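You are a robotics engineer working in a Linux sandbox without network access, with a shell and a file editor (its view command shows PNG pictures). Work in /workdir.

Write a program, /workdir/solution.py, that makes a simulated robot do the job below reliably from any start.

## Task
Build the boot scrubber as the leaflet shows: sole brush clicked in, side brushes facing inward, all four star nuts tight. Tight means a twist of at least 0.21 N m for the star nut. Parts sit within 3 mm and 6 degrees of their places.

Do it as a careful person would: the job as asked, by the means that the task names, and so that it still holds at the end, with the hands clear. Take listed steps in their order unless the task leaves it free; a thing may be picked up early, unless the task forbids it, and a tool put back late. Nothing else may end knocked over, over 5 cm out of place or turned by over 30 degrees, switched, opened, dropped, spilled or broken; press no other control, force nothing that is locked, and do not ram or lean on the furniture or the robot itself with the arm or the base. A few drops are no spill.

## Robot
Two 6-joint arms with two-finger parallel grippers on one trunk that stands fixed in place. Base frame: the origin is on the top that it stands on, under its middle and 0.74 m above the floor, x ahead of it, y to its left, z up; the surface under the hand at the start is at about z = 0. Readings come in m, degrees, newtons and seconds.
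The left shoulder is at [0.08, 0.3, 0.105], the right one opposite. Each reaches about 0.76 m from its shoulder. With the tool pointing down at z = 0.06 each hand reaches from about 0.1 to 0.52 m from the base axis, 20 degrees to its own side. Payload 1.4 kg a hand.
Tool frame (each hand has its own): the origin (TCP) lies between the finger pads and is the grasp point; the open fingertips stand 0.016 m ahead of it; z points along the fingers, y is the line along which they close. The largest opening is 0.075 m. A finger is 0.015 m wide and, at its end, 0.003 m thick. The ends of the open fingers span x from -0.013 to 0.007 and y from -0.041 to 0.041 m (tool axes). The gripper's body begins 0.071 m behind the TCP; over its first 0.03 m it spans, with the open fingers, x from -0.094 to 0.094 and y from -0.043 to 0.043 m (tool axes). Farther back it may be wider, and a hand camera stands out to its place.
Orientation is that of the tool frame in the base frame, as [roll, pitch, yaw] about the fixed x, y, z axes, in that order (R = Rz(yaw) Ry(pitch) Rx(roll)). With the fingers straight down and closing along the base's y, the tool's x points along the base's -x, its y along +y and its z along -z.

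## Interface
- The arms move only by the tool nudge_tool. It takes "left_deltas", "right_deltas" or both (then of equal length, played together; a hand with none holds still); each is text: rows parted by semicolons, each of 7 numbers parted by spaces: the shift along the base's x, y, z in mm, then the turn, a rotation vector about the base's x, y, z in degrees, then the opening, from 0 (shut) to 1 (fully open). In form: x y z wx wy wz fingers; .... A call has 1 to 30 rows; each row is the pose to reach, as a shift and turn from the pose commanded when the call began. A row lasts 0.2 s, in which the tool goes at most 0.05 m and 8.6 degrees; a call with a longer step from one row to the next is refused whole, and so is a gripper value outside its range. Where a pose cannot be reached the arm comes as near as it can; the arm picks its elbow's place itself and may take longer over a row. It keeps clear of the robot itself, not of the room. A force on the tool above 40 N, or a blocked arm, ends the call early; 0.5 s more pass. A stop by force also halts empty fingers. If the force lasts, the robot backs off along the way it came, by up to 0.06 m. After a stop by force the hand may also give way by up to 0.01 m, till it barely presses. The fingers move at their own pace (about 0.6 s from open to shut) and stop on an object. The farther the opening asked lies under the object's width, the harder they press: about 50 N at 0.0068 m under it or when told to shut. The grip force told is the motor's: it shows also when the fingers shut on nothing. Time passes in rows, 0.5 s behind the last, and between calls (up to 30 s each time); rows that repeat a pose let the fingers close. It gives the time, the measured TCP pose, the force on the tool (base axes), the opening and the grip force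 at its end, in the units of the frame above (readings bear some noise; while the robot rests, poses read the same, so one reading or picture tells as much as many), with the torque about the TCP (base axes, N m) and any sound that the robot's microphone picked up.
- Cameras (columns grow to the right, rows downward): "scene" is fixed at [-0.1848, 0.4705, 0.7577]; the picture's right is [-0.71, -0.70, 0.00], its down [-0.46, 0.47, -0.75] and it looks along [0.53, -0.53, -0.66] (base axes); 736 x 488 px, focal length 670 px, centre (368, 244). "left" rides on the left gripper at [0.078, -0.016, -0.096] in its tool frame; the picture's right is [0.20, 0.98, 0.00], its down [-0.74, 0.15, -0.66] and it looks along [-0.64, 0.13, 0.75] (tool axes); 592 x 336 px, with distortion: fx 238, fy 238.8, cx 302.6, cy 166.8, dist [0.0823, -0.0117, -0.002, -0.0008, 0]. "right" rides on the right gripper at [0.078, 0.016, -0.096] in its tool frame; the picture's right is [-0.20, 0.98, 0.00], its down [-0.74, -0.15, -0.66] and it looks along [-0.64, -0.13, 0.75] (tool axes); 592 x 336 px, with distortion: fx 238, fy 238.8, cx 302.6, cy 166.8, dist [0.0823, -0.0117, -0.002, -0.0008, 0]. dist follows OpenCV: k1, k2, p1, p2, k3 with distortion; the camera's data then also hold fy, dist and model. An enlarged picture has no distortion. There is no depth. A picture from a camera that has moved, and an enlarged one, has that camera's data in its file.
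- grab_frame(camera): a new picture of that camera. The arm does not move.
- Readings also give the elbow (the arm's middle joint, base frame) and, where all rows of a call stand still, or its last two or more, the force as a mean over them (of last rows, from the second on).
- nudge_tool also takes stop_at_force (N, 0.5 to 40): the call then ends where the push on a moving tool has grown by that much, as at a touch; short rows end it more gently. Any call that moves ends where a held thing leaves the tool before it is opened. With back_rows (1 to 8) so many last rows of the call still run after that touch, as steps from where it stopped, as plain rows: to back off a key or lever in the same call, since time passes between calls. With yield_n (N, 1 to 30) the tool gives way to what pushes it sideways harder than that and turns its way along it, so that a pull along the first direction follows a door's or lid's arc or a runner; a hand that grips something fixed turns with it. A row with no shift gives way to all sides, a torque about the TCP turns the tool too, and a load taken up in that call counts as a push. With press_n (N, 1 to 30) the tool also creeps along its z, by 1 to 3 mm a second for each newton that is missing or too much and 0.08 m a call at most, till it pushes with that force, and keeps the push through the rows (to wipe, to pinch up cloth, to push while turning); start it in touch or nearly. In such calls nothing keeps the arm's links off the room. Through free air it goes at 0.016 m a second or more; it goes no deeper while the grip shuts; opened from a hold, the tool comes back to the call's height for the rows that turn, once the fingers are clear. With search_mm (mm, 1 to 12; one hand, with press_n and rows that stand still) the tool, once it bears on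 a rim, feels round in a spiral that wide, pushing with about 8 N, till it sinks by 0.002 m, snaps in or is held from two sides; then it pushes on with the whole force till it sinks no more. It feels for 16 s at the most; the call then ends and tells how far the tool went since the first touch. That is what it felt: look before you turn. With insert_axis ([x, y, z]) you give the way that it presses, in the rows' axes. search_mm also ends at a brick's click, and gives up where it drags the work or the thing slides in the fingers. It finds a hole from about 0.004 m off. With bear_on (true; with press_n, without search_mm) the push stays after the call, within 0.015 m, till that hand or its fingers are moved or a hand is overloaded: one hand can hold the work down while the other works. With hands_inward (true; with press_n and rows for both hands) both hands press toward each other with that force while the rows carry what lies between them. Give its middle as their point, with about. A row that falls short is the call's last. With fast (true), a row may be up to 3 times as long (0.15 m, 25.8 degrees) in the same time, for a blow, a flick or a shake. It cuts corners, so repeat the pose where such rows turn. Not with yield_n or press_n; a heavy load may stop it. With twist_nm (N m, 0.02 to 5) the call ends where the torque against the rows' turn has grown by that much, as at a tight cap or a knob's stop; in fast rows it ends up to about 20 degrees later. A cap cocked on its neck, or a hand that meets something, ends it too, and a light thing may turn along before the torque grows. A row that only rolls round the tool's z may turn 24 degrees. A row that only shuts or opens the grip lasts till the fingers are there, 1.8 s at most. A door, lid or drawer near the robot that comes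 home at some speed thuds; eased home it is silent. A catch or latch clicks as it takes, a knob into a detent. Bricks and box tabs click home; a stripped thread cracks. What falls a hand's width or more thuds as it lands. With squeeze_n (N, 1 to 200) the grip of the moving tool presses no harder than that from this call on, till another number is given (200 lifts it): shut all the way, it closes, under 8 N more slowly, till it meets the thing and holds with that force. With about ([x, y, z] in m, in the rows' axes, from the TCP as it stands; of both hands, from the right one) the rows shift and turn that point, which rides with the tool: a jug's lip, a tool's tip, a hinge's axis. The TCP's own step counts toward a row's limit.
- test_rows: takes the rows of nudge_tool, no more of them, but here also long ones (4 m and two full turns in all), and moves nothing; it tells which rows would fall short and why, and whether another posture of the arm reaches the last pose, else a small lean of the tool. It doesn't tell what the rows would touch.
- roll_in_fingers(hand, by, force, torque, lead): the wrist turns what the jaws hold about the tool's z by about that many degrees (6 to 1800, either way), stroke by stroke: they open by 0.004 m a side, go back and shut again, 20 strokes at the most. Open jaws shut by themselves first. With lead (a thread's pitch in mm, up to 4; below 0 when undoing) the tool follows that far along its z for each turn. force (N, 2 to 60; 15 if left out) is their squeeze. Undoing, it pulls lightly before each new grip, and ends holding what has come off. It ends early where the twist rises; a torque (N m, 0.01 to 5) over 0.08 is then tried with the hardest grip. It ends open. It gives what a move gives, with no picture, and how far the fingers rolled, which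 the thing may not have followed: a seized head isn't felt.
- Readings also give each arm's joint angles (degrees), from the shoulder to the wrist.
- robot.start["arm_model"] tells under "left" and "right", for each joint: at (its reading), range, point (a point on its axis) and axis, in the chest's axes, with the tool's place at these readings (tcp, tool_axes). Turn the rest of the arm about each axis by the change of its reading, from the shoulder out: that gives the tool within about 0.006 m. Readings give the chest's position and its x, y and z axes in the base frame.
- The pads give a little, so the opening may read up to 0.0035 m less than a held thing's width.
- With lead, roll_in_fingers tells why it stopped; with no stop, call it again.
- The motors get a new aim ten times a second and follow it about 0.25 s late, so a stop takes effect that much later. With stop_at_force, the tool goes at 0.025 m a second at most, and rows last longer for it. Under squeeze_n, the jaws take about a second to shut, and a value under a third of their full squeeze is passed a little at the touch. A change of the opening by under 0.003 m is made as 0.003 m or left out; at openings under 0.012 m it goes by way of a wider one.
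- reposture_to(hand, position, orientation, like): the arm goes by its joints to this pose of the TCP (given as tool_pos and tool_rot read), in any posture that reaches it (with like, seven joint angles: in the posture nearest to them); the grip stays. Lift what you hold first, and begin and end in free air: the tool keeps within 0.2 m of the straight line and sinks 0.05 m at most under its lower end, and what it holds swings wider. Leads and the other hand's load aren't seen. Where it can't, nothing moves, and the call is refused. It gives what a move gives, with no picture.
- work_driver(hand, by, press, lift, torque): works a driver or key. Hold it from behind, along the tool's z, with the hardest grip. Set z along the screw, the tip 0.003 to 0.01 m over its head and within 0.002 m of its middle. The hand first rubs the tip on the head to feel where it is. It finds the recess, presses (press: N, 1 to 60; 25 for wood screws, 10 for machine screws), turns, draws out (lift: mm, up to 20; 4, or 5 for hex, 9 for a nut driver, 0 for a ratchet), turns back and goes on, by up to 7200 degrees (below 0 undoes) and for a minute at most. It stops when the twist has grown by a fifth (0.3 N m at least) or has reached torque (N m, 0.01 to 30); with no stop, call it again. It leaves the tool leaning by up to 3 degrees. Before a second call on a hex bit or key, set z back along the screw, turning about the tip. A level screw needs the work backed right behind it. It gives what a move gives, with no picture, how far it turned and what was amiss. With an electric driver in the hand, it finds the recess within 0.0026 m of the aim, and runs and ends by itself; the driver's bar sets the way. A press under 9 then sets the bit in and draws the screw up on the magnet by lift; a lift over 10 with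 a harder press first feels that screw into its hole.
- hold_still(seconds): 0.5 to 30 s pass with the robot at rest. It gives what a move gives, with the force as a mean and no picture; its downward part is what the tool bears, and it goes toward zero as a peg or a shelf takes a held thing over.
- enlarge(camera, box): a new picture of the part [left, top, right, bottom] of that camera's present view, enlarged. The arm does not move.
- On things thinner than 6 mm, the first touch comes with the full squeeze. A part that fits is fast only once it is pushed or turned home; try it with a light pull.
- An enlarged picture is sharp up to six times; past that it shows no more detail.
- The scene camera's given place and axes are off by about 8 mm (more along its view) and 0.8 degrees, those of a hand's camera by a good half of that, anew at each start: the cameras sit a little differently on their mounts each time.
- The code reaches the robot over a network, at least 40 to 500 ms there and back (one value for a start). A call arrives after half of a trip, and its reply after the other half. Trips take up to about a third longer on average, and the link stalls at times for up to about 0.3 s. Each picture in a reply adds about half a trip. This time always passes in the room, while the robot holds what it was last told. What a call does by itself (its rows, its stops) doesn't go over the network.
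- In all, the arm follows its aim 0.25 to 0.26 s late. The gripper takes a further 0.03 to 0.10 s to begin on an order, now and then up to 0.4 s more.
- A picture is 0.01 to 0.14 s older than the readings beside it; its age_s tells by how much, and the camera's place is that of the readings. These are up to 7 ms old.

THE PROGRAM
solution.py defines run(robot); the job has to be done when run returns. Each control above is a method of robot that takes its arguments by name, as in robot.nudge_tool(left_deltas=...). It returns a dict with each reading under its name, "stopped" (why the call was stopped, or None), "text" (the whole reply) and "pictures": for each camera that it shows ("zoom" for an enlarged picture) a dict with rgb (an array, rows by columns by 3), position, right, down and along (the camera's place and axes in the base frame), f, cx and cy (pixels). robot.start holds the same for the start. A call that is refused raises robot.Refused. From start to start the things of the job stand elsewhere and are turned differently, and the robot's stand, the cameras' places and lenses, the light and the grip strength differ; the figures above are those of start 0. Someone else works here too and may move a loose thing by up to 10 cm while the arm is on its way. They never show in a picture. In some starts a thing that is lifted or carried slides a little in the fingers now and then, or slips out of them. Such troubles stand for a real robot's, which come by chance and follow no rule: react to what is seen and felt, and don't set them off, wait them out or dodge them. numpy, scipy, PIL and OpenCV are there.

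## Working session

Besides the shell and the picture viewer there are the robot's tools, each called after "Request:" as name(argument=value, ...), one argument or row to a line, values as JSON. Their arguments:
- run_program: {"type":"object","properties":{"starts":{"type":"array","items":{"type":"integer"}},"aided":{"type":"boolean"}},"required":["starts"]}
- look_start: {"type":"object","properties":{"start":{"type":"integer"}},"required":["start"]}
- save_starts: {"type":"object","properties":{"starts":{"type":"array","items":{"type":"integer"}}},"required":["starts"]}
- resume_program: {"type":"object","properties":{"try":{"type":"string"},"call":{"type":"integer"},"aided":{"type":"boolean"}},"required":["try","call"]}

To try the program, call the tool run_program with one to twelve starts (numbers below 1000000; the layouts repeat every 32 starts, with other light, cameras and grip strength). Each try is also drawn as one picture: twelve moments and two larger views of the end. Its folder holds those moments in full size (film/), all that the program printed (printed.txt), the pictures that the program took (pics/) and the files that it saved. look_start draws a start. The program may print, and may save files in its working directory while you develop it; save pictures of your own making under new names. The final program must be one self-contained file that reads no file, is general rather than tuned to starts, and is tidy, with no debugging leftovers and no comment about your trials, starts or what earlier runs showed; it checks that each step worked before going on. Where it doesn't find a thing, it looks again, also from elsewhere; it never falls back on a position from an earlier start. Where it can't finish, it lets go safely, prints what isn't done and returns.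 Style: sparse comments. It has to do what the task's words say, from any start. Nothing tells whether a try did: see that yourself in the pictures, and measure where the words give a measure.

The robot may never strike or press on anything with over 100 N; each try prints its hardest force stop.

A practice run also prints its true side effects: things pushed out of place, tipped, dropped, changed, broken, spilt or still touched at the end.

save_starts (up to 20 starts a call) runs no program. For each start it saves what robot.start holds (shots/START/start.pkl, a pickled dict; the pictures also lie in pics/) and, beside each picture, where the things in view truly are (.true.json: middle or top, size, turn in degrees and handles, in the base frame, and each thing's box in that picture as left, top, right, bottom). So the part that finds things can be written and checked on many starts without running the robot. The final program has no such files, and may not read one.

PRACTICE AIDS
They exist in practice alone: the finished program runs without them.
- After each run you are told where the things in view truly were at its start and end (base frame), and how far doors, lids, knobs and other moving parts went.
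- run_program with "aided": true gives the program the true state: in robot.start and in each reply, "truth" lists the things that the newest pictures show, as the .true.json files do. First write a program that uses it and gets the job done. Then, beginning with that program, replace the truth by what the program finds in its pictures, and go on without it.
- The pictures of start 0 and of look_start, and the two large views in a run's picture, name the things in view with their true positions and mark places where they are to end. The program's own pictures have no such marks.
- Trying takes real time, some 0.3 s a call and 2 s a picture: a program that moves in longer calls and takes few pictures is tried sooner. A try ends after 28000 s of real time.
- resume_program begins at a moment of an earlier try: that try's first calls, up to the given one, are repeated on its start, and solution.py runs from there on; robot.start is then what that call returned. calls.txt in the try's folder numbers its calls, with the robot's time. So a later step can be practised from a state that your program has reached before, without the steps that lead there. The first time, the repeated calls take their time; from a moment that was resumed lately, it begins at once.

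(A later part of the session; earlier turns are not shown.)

Request:
run_program(
  starts=[227,229,230,231,232,233,234,235,236,237,238,239],
  aided=false,
)

```text
start 227: the program ran to its end; ended at 2085 s after 920 calls; force stops 0; side effects: none; picture: runs/038_start227/film.png
truly, at the start (base frame, m): scrubber frame middle [0.243, 0.03, 0.058], turned -169.0 degrees; side brush middle [0.215, 0.371, 0.022], turned 137.0 degrees; side brush middle [0.332, -0.29, 0.022], turned -34.0 degrees; scraper bar middle [0.476, 0.201, 0.031], turned -103.0 degrees; spacer sleeve middle [0.447, -0.039, 0.019], turned 97.0 degrees; spacer sleeve middle [0.435, -0.097, 0.019], turned -145.0 degrees; spacer sleeve middle [0.375, -0.159, 0.019], turned 113.0 degrees; spacer sleeve middle [0.426, -0.168, 0.019], turned 121.0 degrees; sole brush middle [0.374, 0.337, 0.023], turned -4.0 degrees; star nut middle [0.552, 0.09, 0.009], turned -41.0 degrees; star nut middle [0.597, -0.151, 0.009], turned -101.0 degrees; star nut middle [0.426, 0.04, 0.009], turned 36.0 degrees; star nut middle [0.094, -0.173, 0.009], turned 29.0 degrees; slotted stand middle [0.476, 0.201, 0.013], turned -103.0 degrees; long peg board middle [0.5, -0.14, 0.01], turned -90.0 degrees; leaflet middle [0.697, 0.102, 0.133], turned -89.0 degrees
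truly, at the end (base frame, m): scrubber frame middle [0.243, 0.03, 0.058], turned -169.0 degrees; side brush middle [0.327, 0.032, 0.076], turned -169.0 degrees; side brush middle [0.164, 0.0, 0.076], turned 11.0 degrees; scraper bar middle [0.224, 0.122, 0.039], turned 11.0 degrees; spacer sleeve middle [0.351, -0.026, 0.035], turned 96.0 degrees; sole brush middle [0.245, 0.016, 0.039], turned -169.0 degrees; star nut middle [0.328, 0.095, 0.107], turned -108.0 degrees; star nut middle [0.352, -0.026, 0.107], turned -115.0 degrees; star nut middle [0.139, 0.058, 0.107], turned 14.0 degrees; star nut middle [0.163, -0.064, 0.107], turned 20.0 degrees
The boot scrubber is built.

start 229: the program ran to its end; ended at 1663 s after 723 calls; force stops 0; side effects: none; picture: runs/038_start229/film.png
truly, at the start (base frame, m): scrubber frame middle [0.248, 0.101, 0.058], turned -92.0 degrees; side brush middle [0.215, 0.557, 0.022], turned -35.0 degrees; side brush middle [0.315, -0.102, 0.022], turned 86.0 degrees; scraper bar middle [0.461, 0.394, 0.031], turned -93.0 degrees; spacer sleeve middle [0.446, -0.001, 0.028], turned 68.0 degrees; spacer sleeve middle [0.393, 0.284, 0.019], turned -145.0 degrees; spacer sleeve middle [0.056, 0.06, 0.019], turned -167.0 degrees; spacer sleeve middle [0.382, -0.172, 0.019], turned -101.0 degrees; sole brush middle [0.245, 0.324, 0.023], turned 95.0 degrees; star nut middle [0.519, -0.302, 0.009], turned 40.0 degrees; star nut middle [0.59, -0.205, 0.009], turned -98.0 degrees; star nut middle [0.333, -0.231, 0.009], turned -74.0 degrees; star nut middle [0.413, -0.314, 0.009], turned 96.0 degrees; slotted stand middle [0.461, 0.394, 0.013], turned -93.0 degrees; leaflet middle [0.626, 0.115, 0.133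], turned -91.0 degrees; long peg board middle [0.449, -0.037, 0.01], turned -90.0 degrees
truly, at the end (base frame, m): scrubber frame middle [0.248, 0.101, 0.058], turned -92.0 degrees; side brush middle [0.265, 0.183, 0.076], turned -92.0 degrees; side brush middle [0.259, 0.018, 0.076], turned 88.0 degrees; scraper bar middle [0.154, 0.105, 0.039], turned 88.0 degrees; sole brush middle [0.262, 0.101, 0.039], turned 88.0 degrees; star nut middle [0.321, 0.002, 0.107], turned 47.0 degrees; star nut middle [0.204, 0.199, 0.107], turned -56.0 degrees; star nut middle [0.328, 0.194, 0.107], turned -57.0 degrees; star nut middle [0.197, 0.007, 0.107], turned 121.0 degrees; slotted stand middle [0.46, 0.395, 0.013], turned -93.0 degrees
The boot scrubber is built.

start 230: the program ran to its end; ended at 1970 s after 796 calls; force stops 0; side effects: none; picture: runs/038_start230/film.png
truly, at the start (base frame, m): scrubber frame middle [0.291, -0.001, 0.058], turned 102.0 degrees; side brush middle [0.31, 0.402, 0.022], turned -1.0 degrees; side brush middle [0.206, -0.289, 0.022], turned -170.0 degrees; scraper bar middle [0.465, 0.306, 0.031], turned -89.0 degrees; spacer sleeve middle [0.411, 0.202, 0.019], turned 29.0 degrees; spacer sleeve middle [0.533, 0.149, 0.019], turned -133.0 degrees; spacer sleeve middle [0.469, 0.143, 0.019], turned 101.0 degrees; spacer sleeve middle [0.595, -0.256, 0.019], turned -100.0 degrees; sole brush middle [0.26, 0.257, 0.023], turned -97.0 degrees; star nut middle [0.396, -0.423, 0.009], turned -79.0 degrees; star nut middle [0.549, -0.07, 0.009], turned -13.0 degrees; star nut middle [0.579, -0.363, 0.009], turned -35.0 degrees; star nut middle [0.423, -0.202, 0.009], turned 148.0 degrees; slotted stand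 middle [0.465, 0.306, 0.013], turned -89.0 degrees; long peg board middle [0.5, -0.14, 0.01], turned -90.0 degrees; leaflet middle [0.69, 0.015, 0.133], turned -93.0 degrees
truly, at the end (base frame, m): scrubber frame middle [0.291, -0.001, 0.058], turned 102.0 degrees; side brush middle [0.26, 0.077, 0.076], turned -78.0 degrees; side brush middle [0.294, -0.085, 0.076], turned 102.0 degrees; scraper bar middle [0.382, 0.019, 0.039], turned -78.0 degrees; spacer sleeve middle [0.235, -0.11, 0.035], turned -48.0 degrees; spacer sleeve middle [0.356, -0.085, 0.035], turned -112.0 degrees; sole brush middle [0.277, -0.004, 0.039], turned -78.0 degrees; star nut middle [0.236, -0.11, 0.107], turned -74.0 degrees; star nut middle [0.196, 0.077, 0.107], turned 3.0 degrees; star nut middle [0.317, 0.103, 0.107], turned -21.0 degrees; star nut middle [0.357, -0.085, 0.107], turned 132.0 degrees
The boot scrubber is built.

start 231: the program ran to its end; ended at 2474 s after 1170 calls; force stops 0; side effects: none; picture: runs/038_start231/film.png
truly, at the start (base frame, m): scrubber frame middle [0.227, -0.038, 0.058], turned 82.0 degrees; side brush middle [0.225, 0.384, 0.022], turned -154.0 degrees; side brush middle [0.378, -0.375, 0.022], turned 19.0 degrees; scraper bar middle [0.428, 0.325, 0.031], turned -92.0 degrees; spacer sleeve middle [0.407, -0.088, 0.019], turned -20.0 degrees; spacer sleeve middle [0.418, 0.076, 0.019], turned 75.0 degrees; spacer sleeve middle [0.556, -0.185, 0.019], turned -107.0 degrees; spacer sleeve middle [0.392, 0.192, 0.019], turned 104.0 degrees; sole brush middle [0.222, 0.204, 0.023], turned -84.0 degrees; star nut middle [0.538, 0.116, 0.009], turned -48.0 degrees; star nut middle [0.455, -0.127, 0.014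], turned -87.0 degrees; star nut middle [0.669, -0.252, 0.009], turned -15.0 degrees; star nut middle [0.523, -0.282, 0.018], turned 25.0 degrees; slotted stand middle [0.428, 0.325, 0.013], turned -92.0 degrees; long peg board middle [0.5, -0.14, 0.01], turned -90.0 degrees; leaflet middle [0.684, 0.0, 0.133], turned -90.0 degrees
truly, at the end (base frame, m): scrubber frame middle [0.227, -0.038, 0.058], turned 82.0 degrees; side brush middle [0.224, 0.046, 0.076], turned -98.0 degrees; side brush middle [0.202, -0.118, 0.076], turned 82.0 degrees; scraper bar middle [0.32, -0.05, 0.039], turned 82.0 degrees; spacer sleeve middle [0.287, 0.051, 0.035], turned 1.0 degrees; sole brush middle [0.213, -0.036, 0.039], turned -98.0 degrees; star nut middle [0.287, 0.051, 0.107], turned -96.0 degrees; star nut middle [0.261, -0.139, 0.107], turned 162.0 degrees; star nut middle [0.669, -0.252, 0.009], turned -15.0 degrees; slotted stand middle [0.427, 0.325, 0.013], turned -92.0 degrees
Stopped: the nut can't be gripped where it lies
Not done: 1 nut not in place; 1 nut not tight

start 232: the program ran to its end; ended at 1954 s after 821 calls; force stops 0; side effects: none; picture: runs/038_start232/film.png
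truly, at the start (base frame, m): scrubber frame middle [0.297, -0.065, 0.058], turned 13.0 degrees; side brush middle [0.154, 0.179, 0.022], turned 113.0 degrees; side brush middle [0.251, -0.361, 0.022], turned 96.0 degrees; scraper bar middle [0.467, 0.192, 0.031], turned -95.0 degrees; spacer sleeve middle [0.503, 0.05, 0.019], turned 28.0 degrees; spacer sleeve middle [0.562, -0.348, 0.019], turned -122.0 degrees; spacer sleeve middle [0.372, -0.324, 0.019], turned 141.0 degrees; spacer sleeve middle [0.39, -0.256, 0.019], turned -54.0 degrees; sole brush middle [0.3, 0.354, 0.023], turned 45.0 degrees; star nut middle [0.685, -0.387, 0.009], turned 76.0 degrees; star nut middle [0.552, -0.005, 0.009], turned -47.0 degrees; star nut middle [0.387, -0.402, 0.009], turned -18.0 degrees; star nut middle [0.388, -0.473, 0.009], turned -87.0 degrees; long peg board middle [0.5, -0.24, 0.01], turned -90.0 degrees; slotted stand middle [0.467, 0.192, 0.013], turned -95.0 degrees; leaflet middle [0.693, -0.112, 0.133], turned -90.0 degrees
truly, at the end (base frame, m): scrubber frame middle [0.297, -0.065, 0.058], turned 13.0 degrees; side brush middle [0.375, -0.033, 0.076], turned -167.0 degrees; side brush middle [0.213, -0.07, 0.076], turned 13.0 degrees; scraper bar middle [0.317, -0.156, 0.039], turned -167.0 degrees; sole brush middle [0.294, -0.051, 0.039], turned 13.0 degrees; star nut middle [0.374, 0.031, 0.107], turned 98.0 degrees; star nut middle [0.401, -0.09, 0.107], turned -106.0 degrees; star nut middle [0.214, -0.133, 0.107], turned 18.0 degrees; star nut middle [0.187, -0.012, 0.107], turned -29.0 degrees
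The boot scrubber is built.

start 233: the program ran to its end; ended at 2705 s after 1191 calls; force stops 0; side effects: none; picture: runs/038_start233/film.png
truly, at the start (base frame, m): scrubber frame middle [0.283, 0.119, 0.058], turned -86.0 degrees; side brush middle [0.193, 0.507, 0.022], turned 19.0 degrees; side brush middle [0.405, -0.12, 0.022], turned -174.0 degrees; scraper bar middle [0.478, 0.43, 0.031], turned -82.0 degrees; spacer sleeve middle [0.551, 0.413, 0.019], turned 6.0 degrees; spacer sleeve middle [0.336, -0.045, 0.019], turned -57.0 degrees; spacer sleeve middle [0.453, 0.26, 0.019], turned 152.0 degrees; spacer sleeve middle [0.338, -0.094, 0.019], turned -36.0 degrees; sole brush middle [0.257, 0.337, 0.023], turned 94.0 degrees; star nut middle [0.517, 0.062, 0.018], turned 13.0 degrees; star nut middle [0.189, -0.051, 0.009], turned 0.0 degrees; star nut middle [0.218, -0.161, 0.009], turned -41.0 degrees; star nut middle [0.391, -0.266, 0.009], turned -133.0 degrees; slotted stand middle [0.478, 0.43, 0.013], turned -82.0 degrees; long peg board middle [0.498, 0.01, 0.01], turned -89.0 degrees; leaflet middle [0.685, 0.127, 0.133], turned -91.0 degrees
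truly, at the end (base frame, m): scrubber frame middle [0.283, 0.119, 0.058], turned -86.0 degrees; side brush middle [0.193, 0.507, 0.022], turned 19.0 degrees; scraper bar middle [0.19, 0.112, 0.039], turned 94.0 degrees; spacer sleeve middle [0.352, 0.22, 0.035], turned 20.0 degrees; spacer sleeve middle [0.12, 0.277, 0.008], turned 37.0 degrees; spacer sleeve middle [0.243, 0.02, 0.035], turned 168.0 degrees; spacer sleeve middle [0.366, 0.029, 0.035], turned 44.0 degrees; sole brush middle [0.298, 0.12, 0.039], turned 94.0 degrees; star nut middle [0.517, 0.062, 0.018], turned 13.0 degrees; star nut middle [0.189, -0.051, 0.009], turned 0.0 degrees; slotted stand middle [0.478, 0.43, 0.013], turned -82.0 degrees
Stopped: no sleeve was to be found
Not done: 1 sleeve not in place; 2 side brush not in place; 4 nut not in place; 4 nut not tight

start 234: the program ran to its end; ended at 1721 s after 747 calls; force stops 0; side effects: none; picture: runs/038_start234/film.png
truly, at the start (base frame, m): scrubber frame middle [0.322, 0.05, 0.058], turned -90.0 degrees; side brush middle [0.211, 0.436, 0.022], turned -173.0 degrees; side brush middle [0.289, -0.2, 0.022], turned -90.0 degrees; scraper bar middle [0.479, 0.365, 0.031], turned -77.0 degrees; spacer sleeve middle [0.154, -0.025, 0.019], turned -145.0 degrees; spacer sleeve middle [0.334, -0.134, 0.019], turned 8.0 degrees; spacer sleeve middle [0.478, 0.231, 0.019], turned 173.0 degrees; spacer sleeve middle [0.467, 0.145, 0.019], turned 57.0 degrees; sole brush middle [0.274, 0.248, 0.023], turned -94.0 degrees; star nut middle [0.399, 0.247, 0.009], turned -158.0 degrees; star nut middle [0.563, -0.314, 0.009], turned 163.0 degrees; star nut middle [0.504, -0.191, 0.018], turned -90.0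 degrees; star nut middle [0.44, -0.349, 0.009], turned 56.0 degrees; slotted stand middle [0.479, 0.365, 0.013], turned -77.0 degrees; long peg board middle [0.5, -0.09, 0.01], turned -90.0 degrees; leaflet middle [0.686, 0.101, 0.133], turned -89.0 degrees
truly, at the end (base frame, m): scrubber frame middle [0.322, 0.05, 0.058], turned -90.0 degrees; side brush middle [0.337, -0.033, 0.076], turned 90.0 degrees; side brush middle [0.336, 0.133, 0.076], turned -90.0 degrees; scraper bar middle [0.229, 0.051, 0.039], turned -90.0 degrees; spacer sleeve middle [0.4, -0.046, 0.035], turned 144.0 degrees; spacer sleeve middle [0.275, -0.046, 0.035], turned 162.0 degrees; spacer sleeve middle [0.274, 0.146, 0.035], turned 146.0 degrees; sole brush middle [0.337, 0.05, 0.039], turned -90.0 degrees; star nut middle [0.399, 0.146, 0.107], turned 153.0 degrees; star nut middle [0.399, -0.046, 0.107], turned 171.0 degrees; star nut middle [0.275, 0.146, 0.107], turned -109.0 degrees; star nut middle [0.275, -0.046, 0.107], turned 74.0 degrees
The boot scrubber is built.

start 235: the program ran to its end; ended at 1814 s after 798 calls; force stops 0; side effects: none; picture: runs/038_start235/film.png
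truly, at the start (base frame, m): scrubber frame middle [0.249, -0.128, 0.058], turned 180.0 degrees; side brush middle [0.304, 0.368, 0.022], turned 19.0 degrees; side brush middle [0.383, -0.358, 0.022], turned 10.0 degrees; scraper bar middle [0.455, 0.213, 0.031], turned -105.0 degrees; spacer sleeve middle [0.517, 0.102, 0.019], turned 120.0 degrees; spacer sleeve middle [0.49, -0.228, 0.028], turned -106.0 degrees; spacer sleeve middle [0.405, -0.011, 0.019], turned -161.0 degrees; spacer sleeve middle [0.524, -0.305, 0.028], turned -174.0 degrees; sole brush middle [0.248, 0.096, 0.023], turned -153.0 degrees; star nut middle [0.458, -0.459, 0.009], turned 105.0 degrees; star nut middle [0.417, -0.132, 0.009], turned -171.0 degrees; star nut middle [0.237, -0.313, 0.009], turned -47.0 degrees; star nut middle [0.478, -0.409, 0.013], turned 5.0 degrees; slotted stand middle [0.455, 0.213, 0.013], turned -105.0 degrees; long peg board middle [0.5, -0.19, 0.01], turned -90.0 degrees; leaflet middle [0.688, 0.045, 0.133], turned -91.0 degrees
truly, at the end (base frame, m): scrubber frame middle [0.249, -0.128, 0.058], turned 180.0 degrees; side brush middle [0.166, -0.143, 0.076], turned 0.0 degrees; side brush middle [0.332, -0.144, 0.076], turned 180.0 degrees; scraper bar middle [0.249, -0.035, 0.039], turned 180.0 degrees; spacer sleeve middle [0.345, -0.081, 0.035], turned 62.0 degrees; spacer sleeve middle [0.153, -0.08, 0.035], turned 138.0 degrees; spacer sleeve middle [0.344, -0.206, 0.035], turned -78.0 degrees; sole brush middle [0.249, -0.143, 0.039], turned 180.0 degrees; star nut middle [0.344, -0.205, 0.107], turned 162.0 degrees; star nut middle [0.152, -0.204, 0.107], turned -69.0 degrees; star nut middle [0.153, -0.08, 0.107], turned -66.0 degrees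; star nut middle [0.345, -0.081, 0.107], turned 119.0 degrees
The boot scrubber is built.

start 236: the program ran to its end; ended at 1873 s after 790 calls; force stops 0; side effects: none; picture: runs/038_start236/film.png
truly, at the start (base frame, m): scrubber frame middle [0.275, -0.104, 0.058], turned 95.0 degrees; side brush middle [0.271, 0.267, 0.022], turned -86.0 degrees; side brush middle [0.177, -0.351, 0.022], turned -159.0 degrees; scraper bar middle [0.421, 0.148, 0.031], turned -69.0 degrees; spacer sleeve middle [0.267, -0.297, 0.019], turned 4.0 degrees; spacer sleeve middle [0.522, 0.034, 0.019], turned 26.0 degrees; spacer sleeve middle [0.46, -0.084, 0.028], turned -35.0 degrees; spacer sleeve middle [0.542, -0.188, 0.019], turned 172.0 degrees; sole brush middle [0.156, 0.112, 0.023], turned -78.0 degrees; star nut middle [0.677, -0.462, 0.009], turned -175.0 degrees; star nut middle [0.412, -0.335, 0.009], turned 104.0 degrees; star nut middle [0.585, -0.418, 0.009], turned 103.0 degrees; star nut middle [0.329, -0.444, 0.009], turned 124.0 degrees; slotted stand middle [0.421, 0.148, 0.013], turned -69.0 degrees; long peg board middle [0.476, -0.224, 0.01], turned -90.0 degrees
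truly, at the end (base frame, m): scrubber frame middle [0.275, -0.104, 0.058], turned 95.0 degrees; side brush middle [0.268, -0.188, 0.076], turned 95.0 degrees; side brush middle [0.254, -0.023, 0.076], turned -85.0 degrees; scraper bar middle [0.369, -0.096, 0.039], turned -85.0 degrees; spacer sleeve middle [0.191, -0.015, 0.035], turned -2.0 degrees; spacer sleeve middle [0.314, -0.004, 0.035], turned -18.0 degrees; sole brush middle [0.261, -0.105, 0.039], turned -85.0 degrees; star nut middle [0.314, -0.004, 0.107], turned -127.0 degrees; star nut middle [0.331, -0.195, 0.107], turned 105.0 degrees; star nut middle [0.191, -0.015, 0.107], turned 152.0 degrees; star nut middle [0.208, -0.207, 0.107], turned 160.0 degrees
The boot scrubber is built.

start 237: the program ran to its end; ended at 2058 s after 838 calls; force stops 0; side effects: none; picture: runs/038_start237/film.png
truly, at the start (base frame, m): scrubber frame middle [0.283, 0.073, 0.058], turned 177.0 degrees; side brush middle [0.171, 0.449, 0.022], turned -25.0 degrees; side brush middle [0.29, -0.117, 0.022], turned -88.0 degrees; scraper bar middle [0.487, 0.361, 0.031], turned -86.0 degrees; spacer sleeve middle [0.309, 0.265, 0.019], turned 125.0 degrees; spacer sleeve middle [0.475, 0.236, 0.019], turned 144.0 degrees; spacer sleeve middle [0.654, -0.183, 0.019], turned -159.0 degrees; spacer sleeve middle [0.346, -0.302, 0.019], turned -29.0 degrees; sole brush middle [0.345, 0.402, 0.023], turned -1.0 degrees; star nut middle [0.423, -0.19, 0.009], turned 158.0 degrees; star nut middle [0.282, -0.221, 0.009], turned 114.0 degrees; star nut middle [0.424, -0.13, 0.009], turned -85.0 degrees; star nut middle [0.487, -0.044, 0.018], turned 28.0 degrees; slotted stand middle [0.487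, 0.361, 0.013], turned -86.0 degrees; long peg board middle [0.503, -0.044, 0.01], turned -90.0 degrees; leaflet middle [0.666, 0.103, 0.133], turned -87.0 degrees
truly, at the end (base frame, m): scrubber frame middle [0.283, 0.073, 0.058], turned 177.0 degrees; side brush middle [0.365, 0.053, 0.076], turned 176.0 degrees; side brush middle [0.2, 0.064, 0.076], turned -3.0 degrees; scraper bar middle [0.288, 0.166, 0.039], turned 177.0 degrees; spacer sleeve middle [0.374, -0.009, 0.035], turned 104.0 degrees; sole brush middle [0.282, 0.058, 0.039], turned 177.0 degrees; star nut middle [0.19, 0.126, 0.107], turned -114.0 degrees; star nut middle [0.183, 0.002, 0.107], turned 156.0 degrees; star nut middle [0.382, 0.115, 0.107], turned -149.0 degrees; star nut middle [0.374, -0.009, 0.107], turned 28.0 degrees
The boot scrubber is built.

start 238: the program ran to its end; ended at 1687 s after 688 calls; force stops 0; side effects: none; picture: runs/038_start238/film.png
truly, at the start (base frame, m): scrubber frame middle [0.258, 0.071, 0.058], turned 94.0 degrees; side brush middle [0.229, 0.44, 0.022], turned -95.0 degrees; side brush middle [0.238, -0.238, 0.022], turned 155.0 degrees; scraper bar middle [0.469, 0.357, 0.031], turned -91.0 degrees; spacer sleeve middle [0.402, 0.43, 0.019], turned 60.0 degrees; spacer sleeve middle [0.563, 0.426, 0.019], turned -16.0 degrees; spacer sleeve middle [0.414, 0.184, 0.019], turned 104.0 degrees; spacer sleeve middle [0.421, -0.142, 0.019], turned -28.0 degrees; sole brush middle [0.3, 0.324, 0.023], turned -108.0 degrees; star nut middle [0.537, -0.328, 0.009], turned -113.0 degrees; star nut middle [0.554, 0.215, 0.009], turned -108.0 degrees; star nut middle [0.371, -0.286, 0.009], turned -1.0 degrees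; star nut middle [0.437, -0.198, 0.009], turned 0.0 degrees; slotted stand middle [0.469, 0.357, 0.013], turned -91.0 degrees; long peg board middle [0.5, -0.04, 0.01], turned -90.0 degrees; leaflet middle [0.691, 0.087, 0.133], turned -91.0 degrees
truly, at the end (base frame, m): scrubber frame middle [0.258, 0.071, 0.058], turned 94.0 degrees; side brush middle [0.24, 0.153, 0.076], turned -86.0 degrees; side brush middle [0.249, -0.012, 0.076], turned 94.0 degrees; scraper bar middle [0.351, 0.077, 0.039], turned 94.0 degrees; spacer sleeve middle [0.188, -0.029, 0.035], turned -49.0 degrees; spacer sleeve middle [0.299, 0.17, 0.035], turned -87.0 degrees; sole brush middle [0.244, 0.07, 0.039], turned -86.0 degrees; star nut middle [0.176, 0.162, 0.107], turned -76.0 degrees; star nut middle [0.3, 0.17, 0.107], turned -152.0 degrees; star nut middle [0.188, -0.029, 0.107], turned 18.0 degrees; star nut middle [0.312, -0.022, 0.107], turned -29.0 degrees
The boot scrubber is built.

start 239: the program ran to its end; ended at 1676 s after 733 calls; force stops 0; side effects: none; picture: runs/038_start239/film.png
truly, at the start (base frame, m): scrubber frame middle [0.302, 0.018, 0.058], turned -180.0 degrees; side brush middle [0.324, 0.43, 0.022], turned 148.0 degrees; side brush middle [0.388, -0.278, 0.022], turned -4.0 degrees; scraper bar middle [0.513, 0.306, 0.031], turned -91.0 degrees; spacer sleeve middle [0.542, -0.169, 0.019], turned 10.0 degrees; spacer sleeve middle [0.556, 0.194, 0.019], turned -150.0 degrees; spacer sleeve middle [0.494, 0.119, 0.019], turned 33.0 degrees; spacer sleeve middle [0.538, 0.129, 0.019], turned 127.0 degrees; sole brush middle [0.355, 0.209, 0.023], turned 87.0 degrees; star nut middle [0.412, -0.137, 0.009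], turned -176.0 degrees; star nut middle [0.25, -0.184, 0.009], turned 137.0 degrees; star nut middle [0.447, -0.316, 0.014], turned 94.0 degrees; star nut middle [0.152, -0.218, 0.009], turned -125.0 degrees; slotted stand middle [0.513, 0.306, 0.013], turned -91.0 degrees; long peg board middle [0.5, -0.14, 0.01], turned -90.0 degrees; leaflet middle [0.684, 0.0, 0.133], turned -90.0 degrees
truly, at the end (base frame, m): scrubber frame middle [0.302, 0.018, 0.058], turned -180.0 degrees; side brush middle [0.22, 0.003, 0.076], turned 0.0 degrees; side brush middle [0.385, 0.004, 0.076], turned -180.0 degrees; scraper bar middle [0.303, 0.111, 0.039], turned -180.0 degrees; sole brush middle [0.303, 0.003, 0.039], turned 1.0 degrees; star nut middle [0.398, 0.066, 0.107], turned 111.0 degrees; star nut middle [0.206, 0.065, 0.107], turned -171.0 degrees; star nut middle [0.399, -0.058, 0.107], turned 59.0 degrees; star nut middle [0.207, -0.059, 0.107], turned 35.0 degrees
The boot scrubber is built.
```

```bash
cd /workdir; cat src/h_plan.py
```

```text
# ---------------------------------------------------------------- planning

HOVER = 0.06
ABOVE = 0.012
SKEW = {"scraper bar": 0.45}
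Way = namedtuple("Way", "cost arm turn grip opening skew", defaults=[0, np.eye(4)])


def width_in(kind, grip):
    return np.ptp(SHAPES[kind].corners @ grip[:3, 1])


def hover(kind, G):
    return G @ pose(None, [0 if kind in ROUND else 0.025, 0, -HOVER])


def lifted(G, skew):
    return shifted(G, G[:3, :3] @ skew[:3, :3] @ G[2, :3] * 0.03)


def by_edges(kind, grip):
    return kind == "scraper bar" and width_in(kind, grip) > 0.03


def round_grips(thing):
    """Tool poses on a small part that lies in any way, each with a cost."""
    middle = apply(thing.T, [0, 0, 0.0115 if thing.T[2, 2] > -0.9 else 0.0085]) if thing.kind == "nut" else thing.middle()
    floor, out = apply(thing.T, thing.shape.corners)[:, 2].min(), []
    for axis in [S[:3, 0] for S in turns(36)] + [UP, -UP]:
        y, width = thing.T[:3, :3] @ axis, np.ptp(thing.shape.corners @ axis)
        for lean in range(-45, 51, 5) if abs(y[2]) < 0.2 else ():
            z = rot(y * lean * DEG) @ unit(y * y[2] - UP)
            R = np.c_[np.cross(y, z), y, z]
            room = middle[2] - floor - 0.002 - 0.005 * abs(R[2, 0]) - (width / 2 + 0.007) * abs(y[2])
            past = min(room / -z[2], 0.0145)
            if past > 0.0035:
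                out.append((inv(thing.T) @ pose(R, middle + z * (past - 0.0145)), abs(lean) / 25 + 6 * abs(y[2])))
    return out


def long_grips(thing):
    """Tool poses on a long part that lies in any way, each with a cost."""
    out = []
    for R in faces(thing.kind):
        if (R @ longest(thing.kind))[0] and R[2] @ thing.T[2, :3] > 0.4:
            T = resting(thing.kind, R, np.zeros(3))
            body = apply(T, thing.shape.hulls[0])[:, 2] * 1000
            tips = max(body.mean() - 14.5, min(3, body.max() - 5))
            for along in (0, 15, -15, 30, -30, 45, -45, 58, -58):
                out += [(inv(T) @ G, cost + 1 + abs(along) / 20 + max(abs(along) - 30, 0) / 4) for G, cost in grips(0, range(-40, 61, 10), 10, tips, along)]
    return out


class Planner(Survey):
    def loose(self, kind):
        return [t for t in self.all_of(kind) if t.seat is None]

    def rate(self, arm, poses, opening, skip=(), more=()):
        """The cost of passing through these tool poses, by joint margins and clearance."""
        qs, room = [], 0.012
        for T in poses:
            qs.append(self.cal.joints(arm.hand, T))
            if margin(qs[-1]) < 1.5:
                return np.inf
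        for q in qs:
            room = self.clearance(arm, q, opening, False, skip, more, room)
            if room < 0.001:
                return np.inf
        return 8 / min(map(margin, qs)) + 0.004 / room

    def rate_pick(self, arm, thing, grip, skew=np.eye(4)):
        """The cost of taking a part with this grip, and the opening for it."""
        G, best = thing.T @ grip @ skew, (np.inf, 0)
        if margin(self.cal.joints(arm.hand, lifted(G, skew))) < 1:
            return best
        poses, width = (G, backed(G, 0.02), backed(G, 0.045), hover(thing.kind, G)), width_in(thing.kind, grip)
        for k, extra in enumerate((0.024, 0.016, 0.01)):
            opening = min(width + extra, OPEN)
            best = min(best, (self.rate(arm, poses, opening, more=[thing]) + 0.7 * k + self.misgiving(arm, G), opening))
            if best[0] < 2:
                break
        if best[0] == np.inf or self.clearance(arm, arm.joints(G), width, False, [thing], within=0.002) < -0.001:
            return np.inf, 0
        return best[0] + 3 - 100 * GUARDED[arm.hand].gap(np.eye(4), arm.balls(arm.joints(G), best[1], False)[:-3], 0.03), best[1]

    def misgiving(self, arm, G):
        """An extra cost for tool poses like those at which something went wrong."""
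        gaps = (apart(G, T) for hand, T in self.mishaps if hand == arm.hand)
        return sum(np.exp(-(d / 0.03) ** 2) * (1 + 3 * np.exp(-(a / 0.35) ** 2)) for d, a in gaps)

    def ways_to_pick(self, thing):
        """The ways to take a part as it lies, cheapest first."""
        kind, ways = thing.kind, []
        likes = [S for S in LIKES[kind] if (thing.T @ S)[2, 2] > (0.95 if kind in ROUND else 0.5)]
        if likes:
            ways = self.ways_among(thing, GRIPS[kind], likes)
        if not ways or abs(thing.T[2, 2]) < 0.95:
            ways += self.ways_among(thing, round_grips(thing) if kind in ROUND else long_grips(thing), [np.eye(4)])
        return sorted(ways, key=lambda way: way.cost)

    def ways_among(self, thing, grips, likes):
        ways = []
        for arm in self.arms.values():
            for grip, cost in grips:
                more, opening, S = best_of(((*self.rate_pick(arm, thing, S @ grip), S) for S in likes), min)
                if more < np.inf:
                    ways.append(Way(cost + more, arm, S, grip, opening))
        if grips and sum(way.cost < 6 for way in ways) < 3:
            ways += self.odd_ways(thing, [(S @ grip, cost) for S in likes for grip, cost in grips])
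        return ways

    def odd_ways(self, thing, grips):
        """Variations of the usual grips for a part that is far off or hemmed in. With a skew, the part turns to meet the pads."""
        ways, draw = [], self.rng.uniform
        for k in range(4000):
            arm, (grip, cost) = self.arms[HANDS[k % 2]], grips[self.rng.integers(len(grips))]
            G = thing.T @ pose(rz(draw(-0.25, 0.25) * (thing.kind in ROUND))) @ grip
            lengthwise, slack = unit(np.cross(G[:3, 1], UP)), 0.1 if by_edges(thing.kind, grip) else 1
            shallow, along = draw(0, 0.007) * slack, draw(-0.012, 0.012) * (thing.kind in LONG)
            tilt = draw(-1, 1) * SKEW.get(thing.kind, 0.2) * slack
            grip, skew = inv(thing.T) @ shifted(backed(G, shallow), lengthwise * along), pose(rot(lengthwise @ G[:3, :3] * tilt))
            more, opening = self.rate_pick(arm, thing, grip, skew)
            if more < np.inf:
                ways.append(Way(cost + more + 1 + 300 * shallow + 60 * abs(along) + 12 * abs(tilt), arm, np.eye(4), grip, opening, skew))
            if len(ways) == 60:
                break
        return sorted(ways, key=lambda way: way.cost)[:15]

    def rate_seat(self, arm, thing, grip, place, lift):
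        G, entry = self.frame.T @ place @ grip, ENTRY[thing.kind]
        low = shifted(G, UP * lift)
        poses = shifted(G, UP * (entry + ABOVE)), low, shifted(G, UP * (entry + lift) / 2), backed(low, 0.03)
        cost = self.rate(arm, poses, min(width_in(thing.kind, grip) + 0.01, OPEN), [thing])
        return cost + (self.misgiving(arm, G) + 100 * lift if cost < np.inf else 0)

    def best_place(self, arm, thing, grip, seat):
        """(cost, the part's pose on the frame, how high over that it is let go) for a part held this way."""
        kind, best = thing.kind, (np.inf, None, 0)
        for place in [SEATS[kind][seat] @ S for S in LIKES[kind] if (S @ grip)[2, 2] < 0.3]:
            for lift in LIFTS.get(kind, [0]):
                cost = self.rate_seat(arm, thing, grip, place, lift) if 100 * lift < best[0] else np.inf
                if cost < best[0]:
                    best = cost, place, lift
        return best

    def direct_ways(self, thing, seats, known):
        """For each seat the cheapest (cost, way) that brings a part there in one go."""
        best = {seat: (np.inf, None) for seat in seats}
        for way in self.ways_to_pick(thing):
            for seat in seats:
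                if way.cost + 0.5 < best[seat][0]:
                    key = way.arm.hand, way.grip.tobytes(), seat
                    if key not in known:
                        known[key] = self.best_place(way.arm, thing, way.grip, seat)[0]
                    best[seat] = best_of([best[seat], (way.cost + known[key], way)], min)
        return best

    def next_move(self, kind):
        """Shares the loose parts out among the free seats; gives the easiest (part, seat, way or None)."""
        things, seats, known = self.loose(kind), self.free_seats(kind), {}
        ways = [self.direct_ways(thing, seats, known) for thing in things]
        shares = [list(zip(range(len(things)), order)) for order in permutations(seats, len(things))]
        share = min(shares, key=lambda share: sum(min(ways[k][seat][0], 50) for k, seat in share))
        in_the_way = [footprint(self.frame, thing.middle(), 0.02) for thing in things]
        k, seat = min(share, key=lambda pair: (not in_the_way[pair[0]], ways[pair[0]][pair[1]][0]))
        return things[k], seat, ways[k][seat][1]

    def stations(self, kind, sides):
        """A part on bare table, lying on one of these sides, at places for putting it down on its way; the handiest first."""
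        P = level(0, 12).reshape(-1, 3)
        reach = np.sort([np.linalg.norm(P[:, :2] - BASE[h][:2], axis=1) for h in HANDS], 0)
        handy = np.abs(reach[0] - 0.33) + 0.4 * np.maximum(reach[1] - 0.42, 0) + self.rng.uniform(0, 0.06, len(P))
        poses = [resting(kind, rz(yaw) @ R, at) for at in P[np.argsort(handy)[:250]] for R in sides
                 for yaw in self.rng.uniform(0, 2 * np.pi, 1 if kind in ROUND else 3) if at[0] > 0.12]
        return (Thing(kind, T) for T in poses if self.room(kind, T) > 0.028)

    def plan_detour(self, thing, seat, ways):
        """A way of holding a part, and a pose on the table from which it can be brought to its seat (if one is given)."""
        known, onward, kind, sides = {}, {}, thing.kind, [np.eye(3)]
        if kind in ROUND and not any((thing.T @ S)[2, 2] > 0.95 for S in LIKES[kind]):
            sides += [ry(np.pi / 2 - 0.2 * min(thing.T[2, 2], 0))] + [ry(np.pi)] * (seat is None)
        if kind in LONG and seat is None and all((S @ ways[0].grip)[2, 2] > -0.5 for S in LIKES[kind]):
            sides = [min(faces(kind), key=lambda R: R[2] @ ways[0].grip[:3, 2])]
        self.things.remove(thing)
        best = np.inf, None, None
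        for station in islice(self.stations(kind, sides), 150):
            for way in ways:
                grips = [S @ way.grip for S in LIKES[kind] if (station.T @ S @ way.grip)[2, 2] < -0.5]
                cost, grip = best_of([(np.inf, None), *((self.rate_pick(way.arm, station, grip)[0], grip) for grip in grips)], min)
                if cost + way.cost + 1 < best[0]:
                    if station not in onward:
                        onward[station] = 0 if seat is None else self.direct_ways(station, [seat], known)[seat][0]
                    total = cost + way.cost + onward[station]
                    if total < best[0]:
                        best = total, way, station.T @ grip @ inv(way.grip)
            if len(onward) > (6 if best[1] else 40):
                break
        self.things.append(thing)
        return best[1:]

    def second_holds(self, giver, thing, grip, seat):
        """The ways in which the other hand can take hold of a long part beside this grip, cheapest first."""
        kind, taker, ways = thing.kind, self.other(giver), []
        wide, lengthwise = giver.hand_balls(min(width_in(kind, grip) + 0.024, OPEN)), unit(longest(kind))
        giving = np.vstack([placed(backed(grip, d), wide) for d in (0, 0.035, 0.07)])
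        for usual, cost in GRIPS[kind]:
            opening = min(width_in(kind, usual) + 0.024, OPEN)
            taking = np.vstack([placed(T, taker.hand_balls(opening)) for T in (np.eye(4), pose(None, -UP * 0.03), hover(kind, np.eye(4)))])
            for off in (-0.04, -0.02, 0, 0.02, 0.04):
                hold = shifted(usual, lengthwise * (off - lengthwise @ usual[:3, 3]))
                onward = min(self.best_place(taker, thing, hold, seat)[0], 8)
                for S in LIKES[kind]:
                    gap = ball_gap(giving, placed(S @ hold, taking))
                    if gap > 0.005:
                        ways.append(Way(cost + onward + WEIGHT[kind] * 30 * abs(off) + 0.02 / gap, taker, S, hold, opening))
        return sorted(ways, key=lambda way: way.cost)[:40]

    def plan_handover(self, giver, thing, grip, seat):
        """The joints at which a hand holds out a long part with this grip, and the other hand's way of taking it."""
        ways, best, draw = self.second_holds(giver, thing, grip, seat), (np.inf, None, None), self.rng.uniform
        self.things.remove(thing)
        for _ in range(1500 * bool(ways)):
            G = pose(tool_down(-giver.side * draw(0, 2), draw(0, 1.7)) @ rz(draw(-np.pi, np.pi)), draw([0.2, -0.15, 0.09], [0.5, 0.15, 0.24]))
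            q, part = self.cal.joints(giver.hand, G), Thing(thing.kind, G @ inv(grip))
            if margin(q) < 5 or apply(part.T, part.shape.corners)[:, 2].min() < 0.04 or self.room(part.kind, part.T) < 0.028:
                continue
            own = self.rate(giver, [G, backed(G, 0.07)], OPEN) + 15 * G[2, 3] + self.misgiving(giver, G)
            for way in ways:
                H = part.T @ way.turn @ way.grip
                if own + way.cost + 0.5 < best[0] and margin(self.cal.joints(way.arm.hand, H)) > 5:
                    cost = own + way.cost + self.rate_pick(way.arm, part, way.turn @ way.grip)[0]
                    A, B = giver.balls(q, OPEN, False), way.arm.balls(way.arm.joints(H), OPEN, False)
                    if cost < best[0] and min(ball_gap(A[-9:], B), ball_gap(A, B[-9:])) > 0.05:
                        best = cost, q, way
        self.things.append(thing)
        return best[1:]

    def roundabout(self, thing, seat):
        """A way to take a part that can't be brought to its seat in one go."""
        ways = self.ways_to_pick(thing)
        way = self.plan_detour(thing, seat, ways)[0] if ways else None
        if way is None and thing.kind in LONG:
            costs = [way.cost + min([99] + [w.cost for w in self.second_holds(way.arm, thing, way.grip, seat)]) for way in ways[:16]]
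            way = next((ways[k] for k in np.argsort(costs)[:6] if self.plan_handover(ways[k].arm, thing, ways[k].grip, seat)[1]), None)
        return way or next(iter(ways), None)

    def plan_strokes(self, seat):
        """The arm and its tool poses on a nut for the longest clockwise stroke."""
        best = -np.inf, None, None
        for arm in self.arms.values():
            for grip, cost in GRIPS["nut"]:
                poses = [SEATS["nut"][seat] @ S @ grip for S in turns(48)[::-1]]
                costs = [self.rate(arm, [self.frame.T @ G, shifted(self.frame.T @ G, UP * 0.02)], 0.046, self.all_of("nut")) for G in poses]
                for first in range(48):
                    count = next((n for n in range(30) if costs[(first + n) % 48] > 3.5), 30)
                    run = (poses + poses)[first:first + count]
                    worth = count - 3 * cost - (2 * self.misgiving(arm, self.frame.T @ run[0]) if run else 0)
                    if count > 5 and worth > best[0] and self.rate(arm, [backed(shifted(self.frame.T @ run[0], UP * 0.008), 0.045)], 0.046) < np.inf:
                        best = worth, arm, run
        return best[1:]
```

View /workdir/runs/038_start231/film.png

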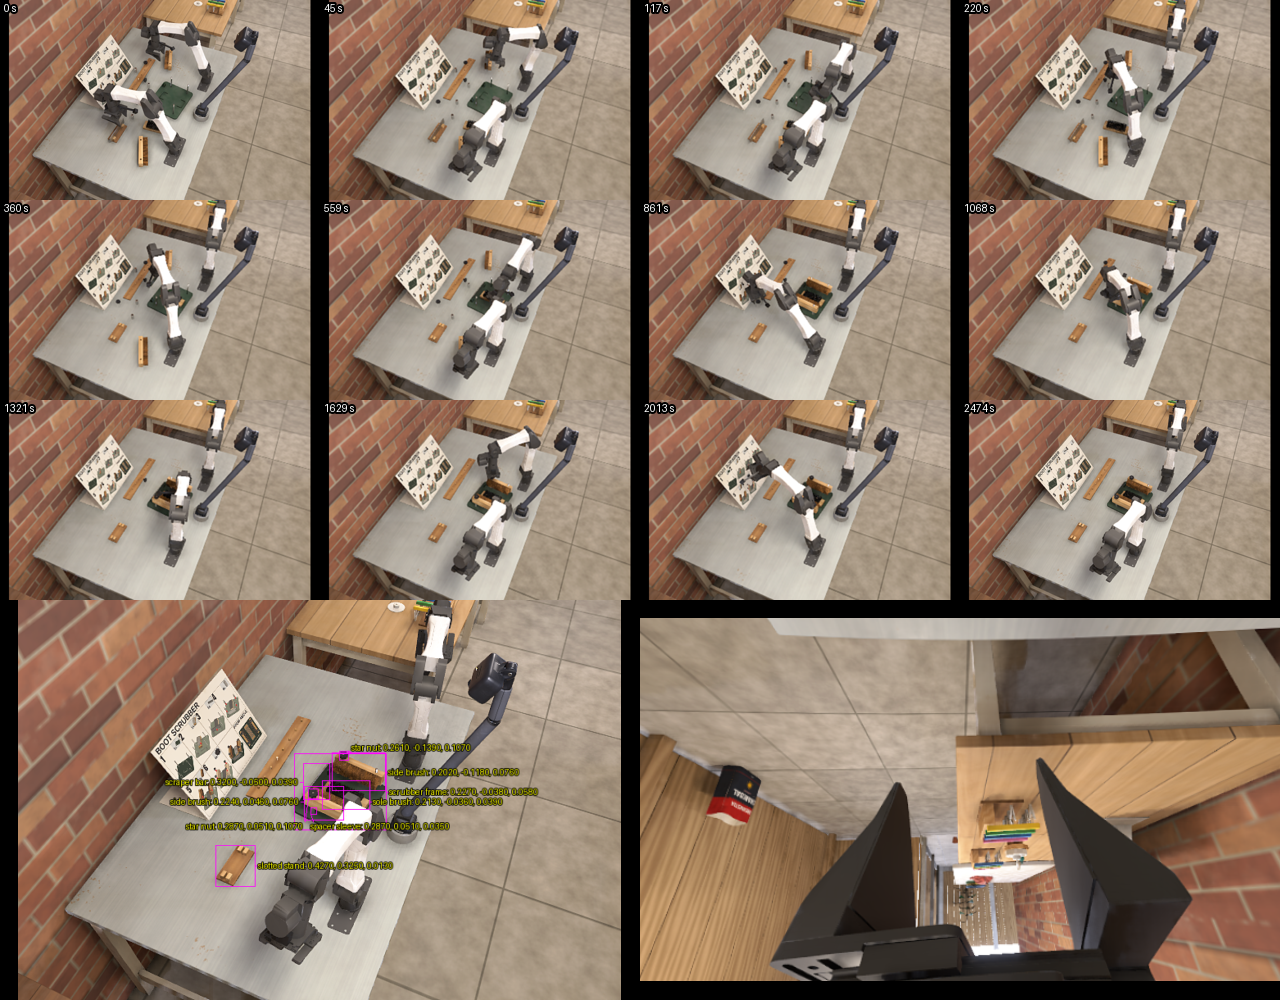

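View /workdir/runs/038_start233/film.png

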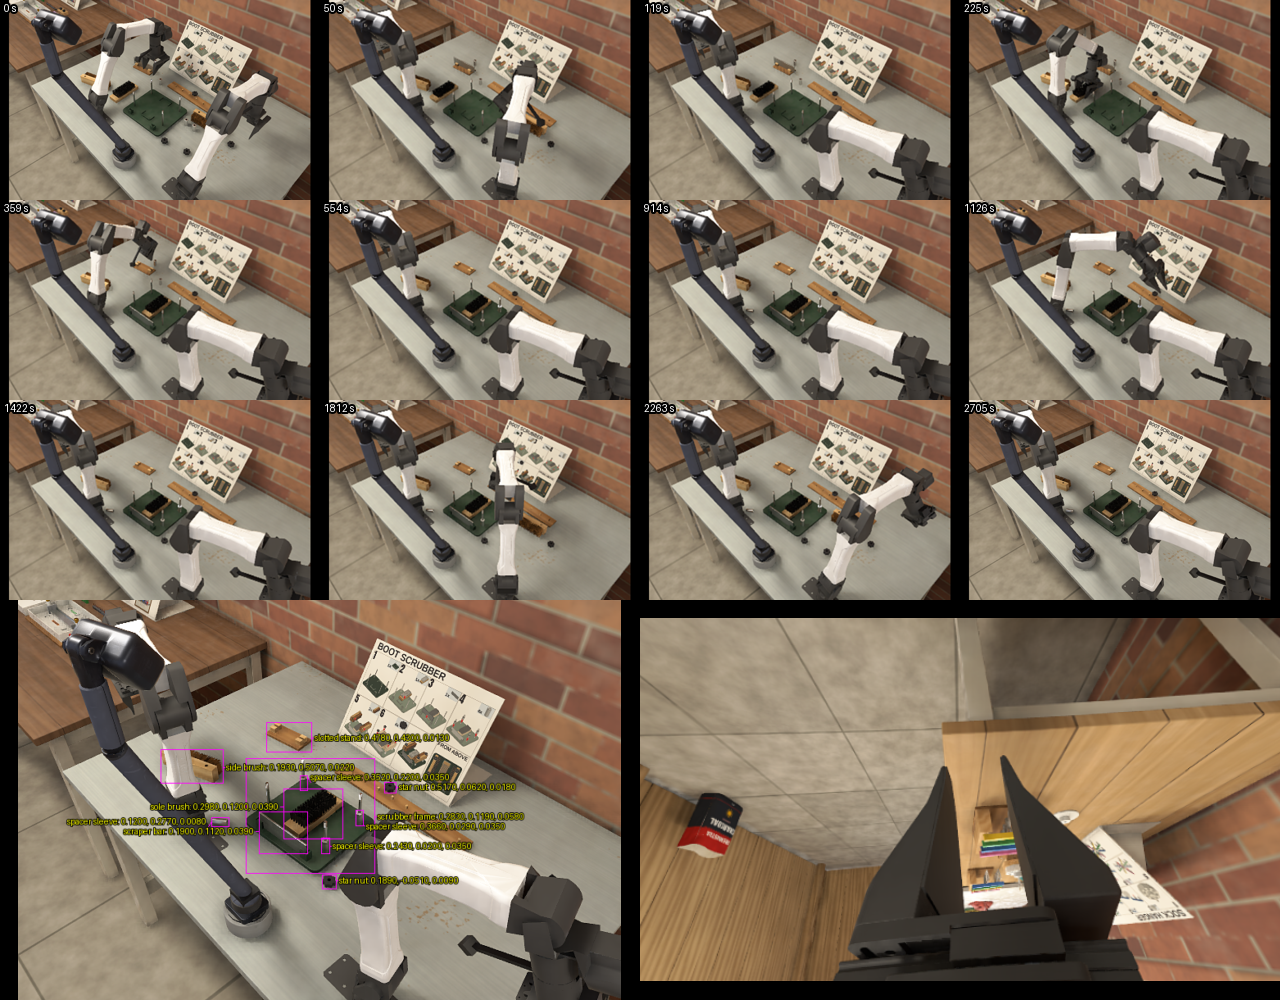

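```bash
cd /workdir && python3 dev/offline.py 7; ls runs/038_start231/pics | grep -v json | tail -150 | tr '\n' ' '; grep -h "^PLAN\|PLAN nut\|leaflet" runs/03[345]_start{135,199,167}/out.txt 2>/dev/null | cut -c1-200 | tail -12; sed -n 520,540p src/g_survey.py; grep -n "leaflet\|wall" src/c_parts.py
```

```text
7 25s  |so l2 |sc l2 |sl r2 l2 l2 r2 |si r2 l2 |nu l2 r3 ~DETr5s> ~l3 r11(sk11) | r225 r195 l195 l225
608_left.png 674_left.png 678_right.png 679_zoom.png 685_zoom.png 690_zoom.png 692_zoom.png 693_right.png 697_right.png 698_zoom.png 701_right.png 702_zoom.png 707_right.png 711_right.png 770_right.png 773_zoom.png 776_zoom.png 777_zoom.png 778_zoom.png 779_zoom.png 780_zoom.png 781_zoom.png 782_zoom.png 783_zoom.png 785_left.png 787_left.png 789_left.png 791_left.png 794_right.png 796_right.png 798_right.png 800_right.png 803_right.png 804_zoom.png 806_right.png 807_zoom.png 809_right.png 810_zoom.png 811_zoom.png 814_zoom.png 815_zoom.png 816_zoom.png 817_zoom.png 818_zoom.png 819_zoom.png 820_zoom.png 821_zoom.png 824_left.png 826_left.png 828_left.png 830_left.png 833_right.png 835_right.png 837_right.png 839_right.png 842_right.png 843_zoom.png 845_right.png 846_zoom.png 848_right.png 849_zoom.png 850_zoom.png 852_zoom.png 853_zoom.png 854_zoom.png 855_zoom.png 856_zoom.png 857_zoom.png 858_zoom.png 859_zoom.png 862_left.png 864_left.png 866_left.png 869_left.png 872_right.png 874_right.png 876_right.png 878_right.png 881_right.png 882_zoom.png 884_right.png 885_zoom.png 887_right.png 888_zoom.png 889_zoom.png 891_zoom.png 892_zoom.png 893_zoom.png 894_zoom.png 895_zoom.png 896_zoom.png 897_zoom.png 898_zoom.png 901_left.png 903_left.png 905_left.png 907_left.png 910_right.png 912_right.png 914_right.png 916_right.png 920_right.png 921_zoom.png 923_right.png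 924_zoom.png 926_right.png 927_zoom.png 928_zoom.png 930_zoom.png 931_zoom.png 932_zoom.png 933_zoom.png 934_zoom.png 935_zoom.png 936_zoom.png 937_zoom.png 940_left.png 942_left.png 944_left.png 946_left.png 949_right.png 951_right.png 953_right.png 955_right.png 958_right.png 959_zoom.png 961_right.png 962_zoom.png 964_right.png 965_zoom.png 966_zoom.png 968_zoom.png 969_zoom.png 970_zoom.png 971_zoom.png 972_zoom.png 973_zoom.png 974_zoom.png 975_zoom.png 977_left.png 980_left.png 982_left.png 984_left.png 987_right.png 989_right.png 991_right.png 993_right.png 996_right.png 997_zoom.png 999_right.png 569|1344 PLAN nut [ 377.85 -334.12   15.17] tilt 91 seat 0 right cost 5.1 lean 26 skew 0 open 54 cpu 2.5
651|1605 PLAN nut [ 670.02 -256.13    8.73] tilt 0 seat 2 right cost 9.4 lean 45 skew 11 open 40 cpu 1.5
758|1910 PLAN nut [ 554.35 -263.87    9.76] tilt 180 seat 3 None cpu 0.9
781|1985 PLAN nut [377.57 173.94  17.75] tilt 101 seat 3 left cost 2.8 lean 40 skew 0 open 54 cpu 0.4
829|2093 PLAN nut [377.62 170.66  14.19] tilt 90 seat 3 left cost 4.3 lean 18 skew 0 open 55 cpu 0.7
373|830 PLAN nut [539.36 121.59   8.9 ] tilt 0 seat 2 left cost 1.0 lean 20 skew 0 open 55 cpu 4.3
464|1093 PLAN nut [ 526.79 -277.86   17.02] tilt 0 seat 3 right cost 1.5 lean 20 skew 0 open 55 cpu 3.4
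568|1379 PLAN nut [ 457.61 -120.32   14.27] tilt 90 seat 0 right cost 2.5 lean 21 skew 0 open 54 cpu 1.5
662|1643 PLAN nut [ 673.44 -246.74    8.48] tilt 0 seat 1 None cpu 1.6
669|1660 PLAN nut [ 677.1  -242.47    9.62] tilt 0 seat 1 None cpu 1.6
708|1732 PLAN nut [ 674.12 -245.75    9.67] tilt 0 seat 1 None cpu 1.8
746|1813 PLAN nut [ 673.45 -246.28    9.71] tilt 0 seat 1 right cost 11.8 lean -35 skew 8 open 54 cpu 1.7
    def is_absent(self, thing):
        views = self.best_views(extremes(thing.kind, thing.T), 3, [thing])
        support = self.judge(thing.kind, [thing.T], views, [0.004] * 3 + [0.03] * 3, [0.006, 0.003, 0.002, 0.001], [thing])[0]
        return len(views) == 3 and support < 0.35
60:def leaflet_shape(level_edges):
78:    "leaflet": leaflet_shape(1),
79:    "leaflet's sides": leaflet_shape(0),
80:    "wall": Shape().prism(rect(-1500, 1500, 0, 300), 0, 1500, WOOD, 0, 0, 0).done(),
```

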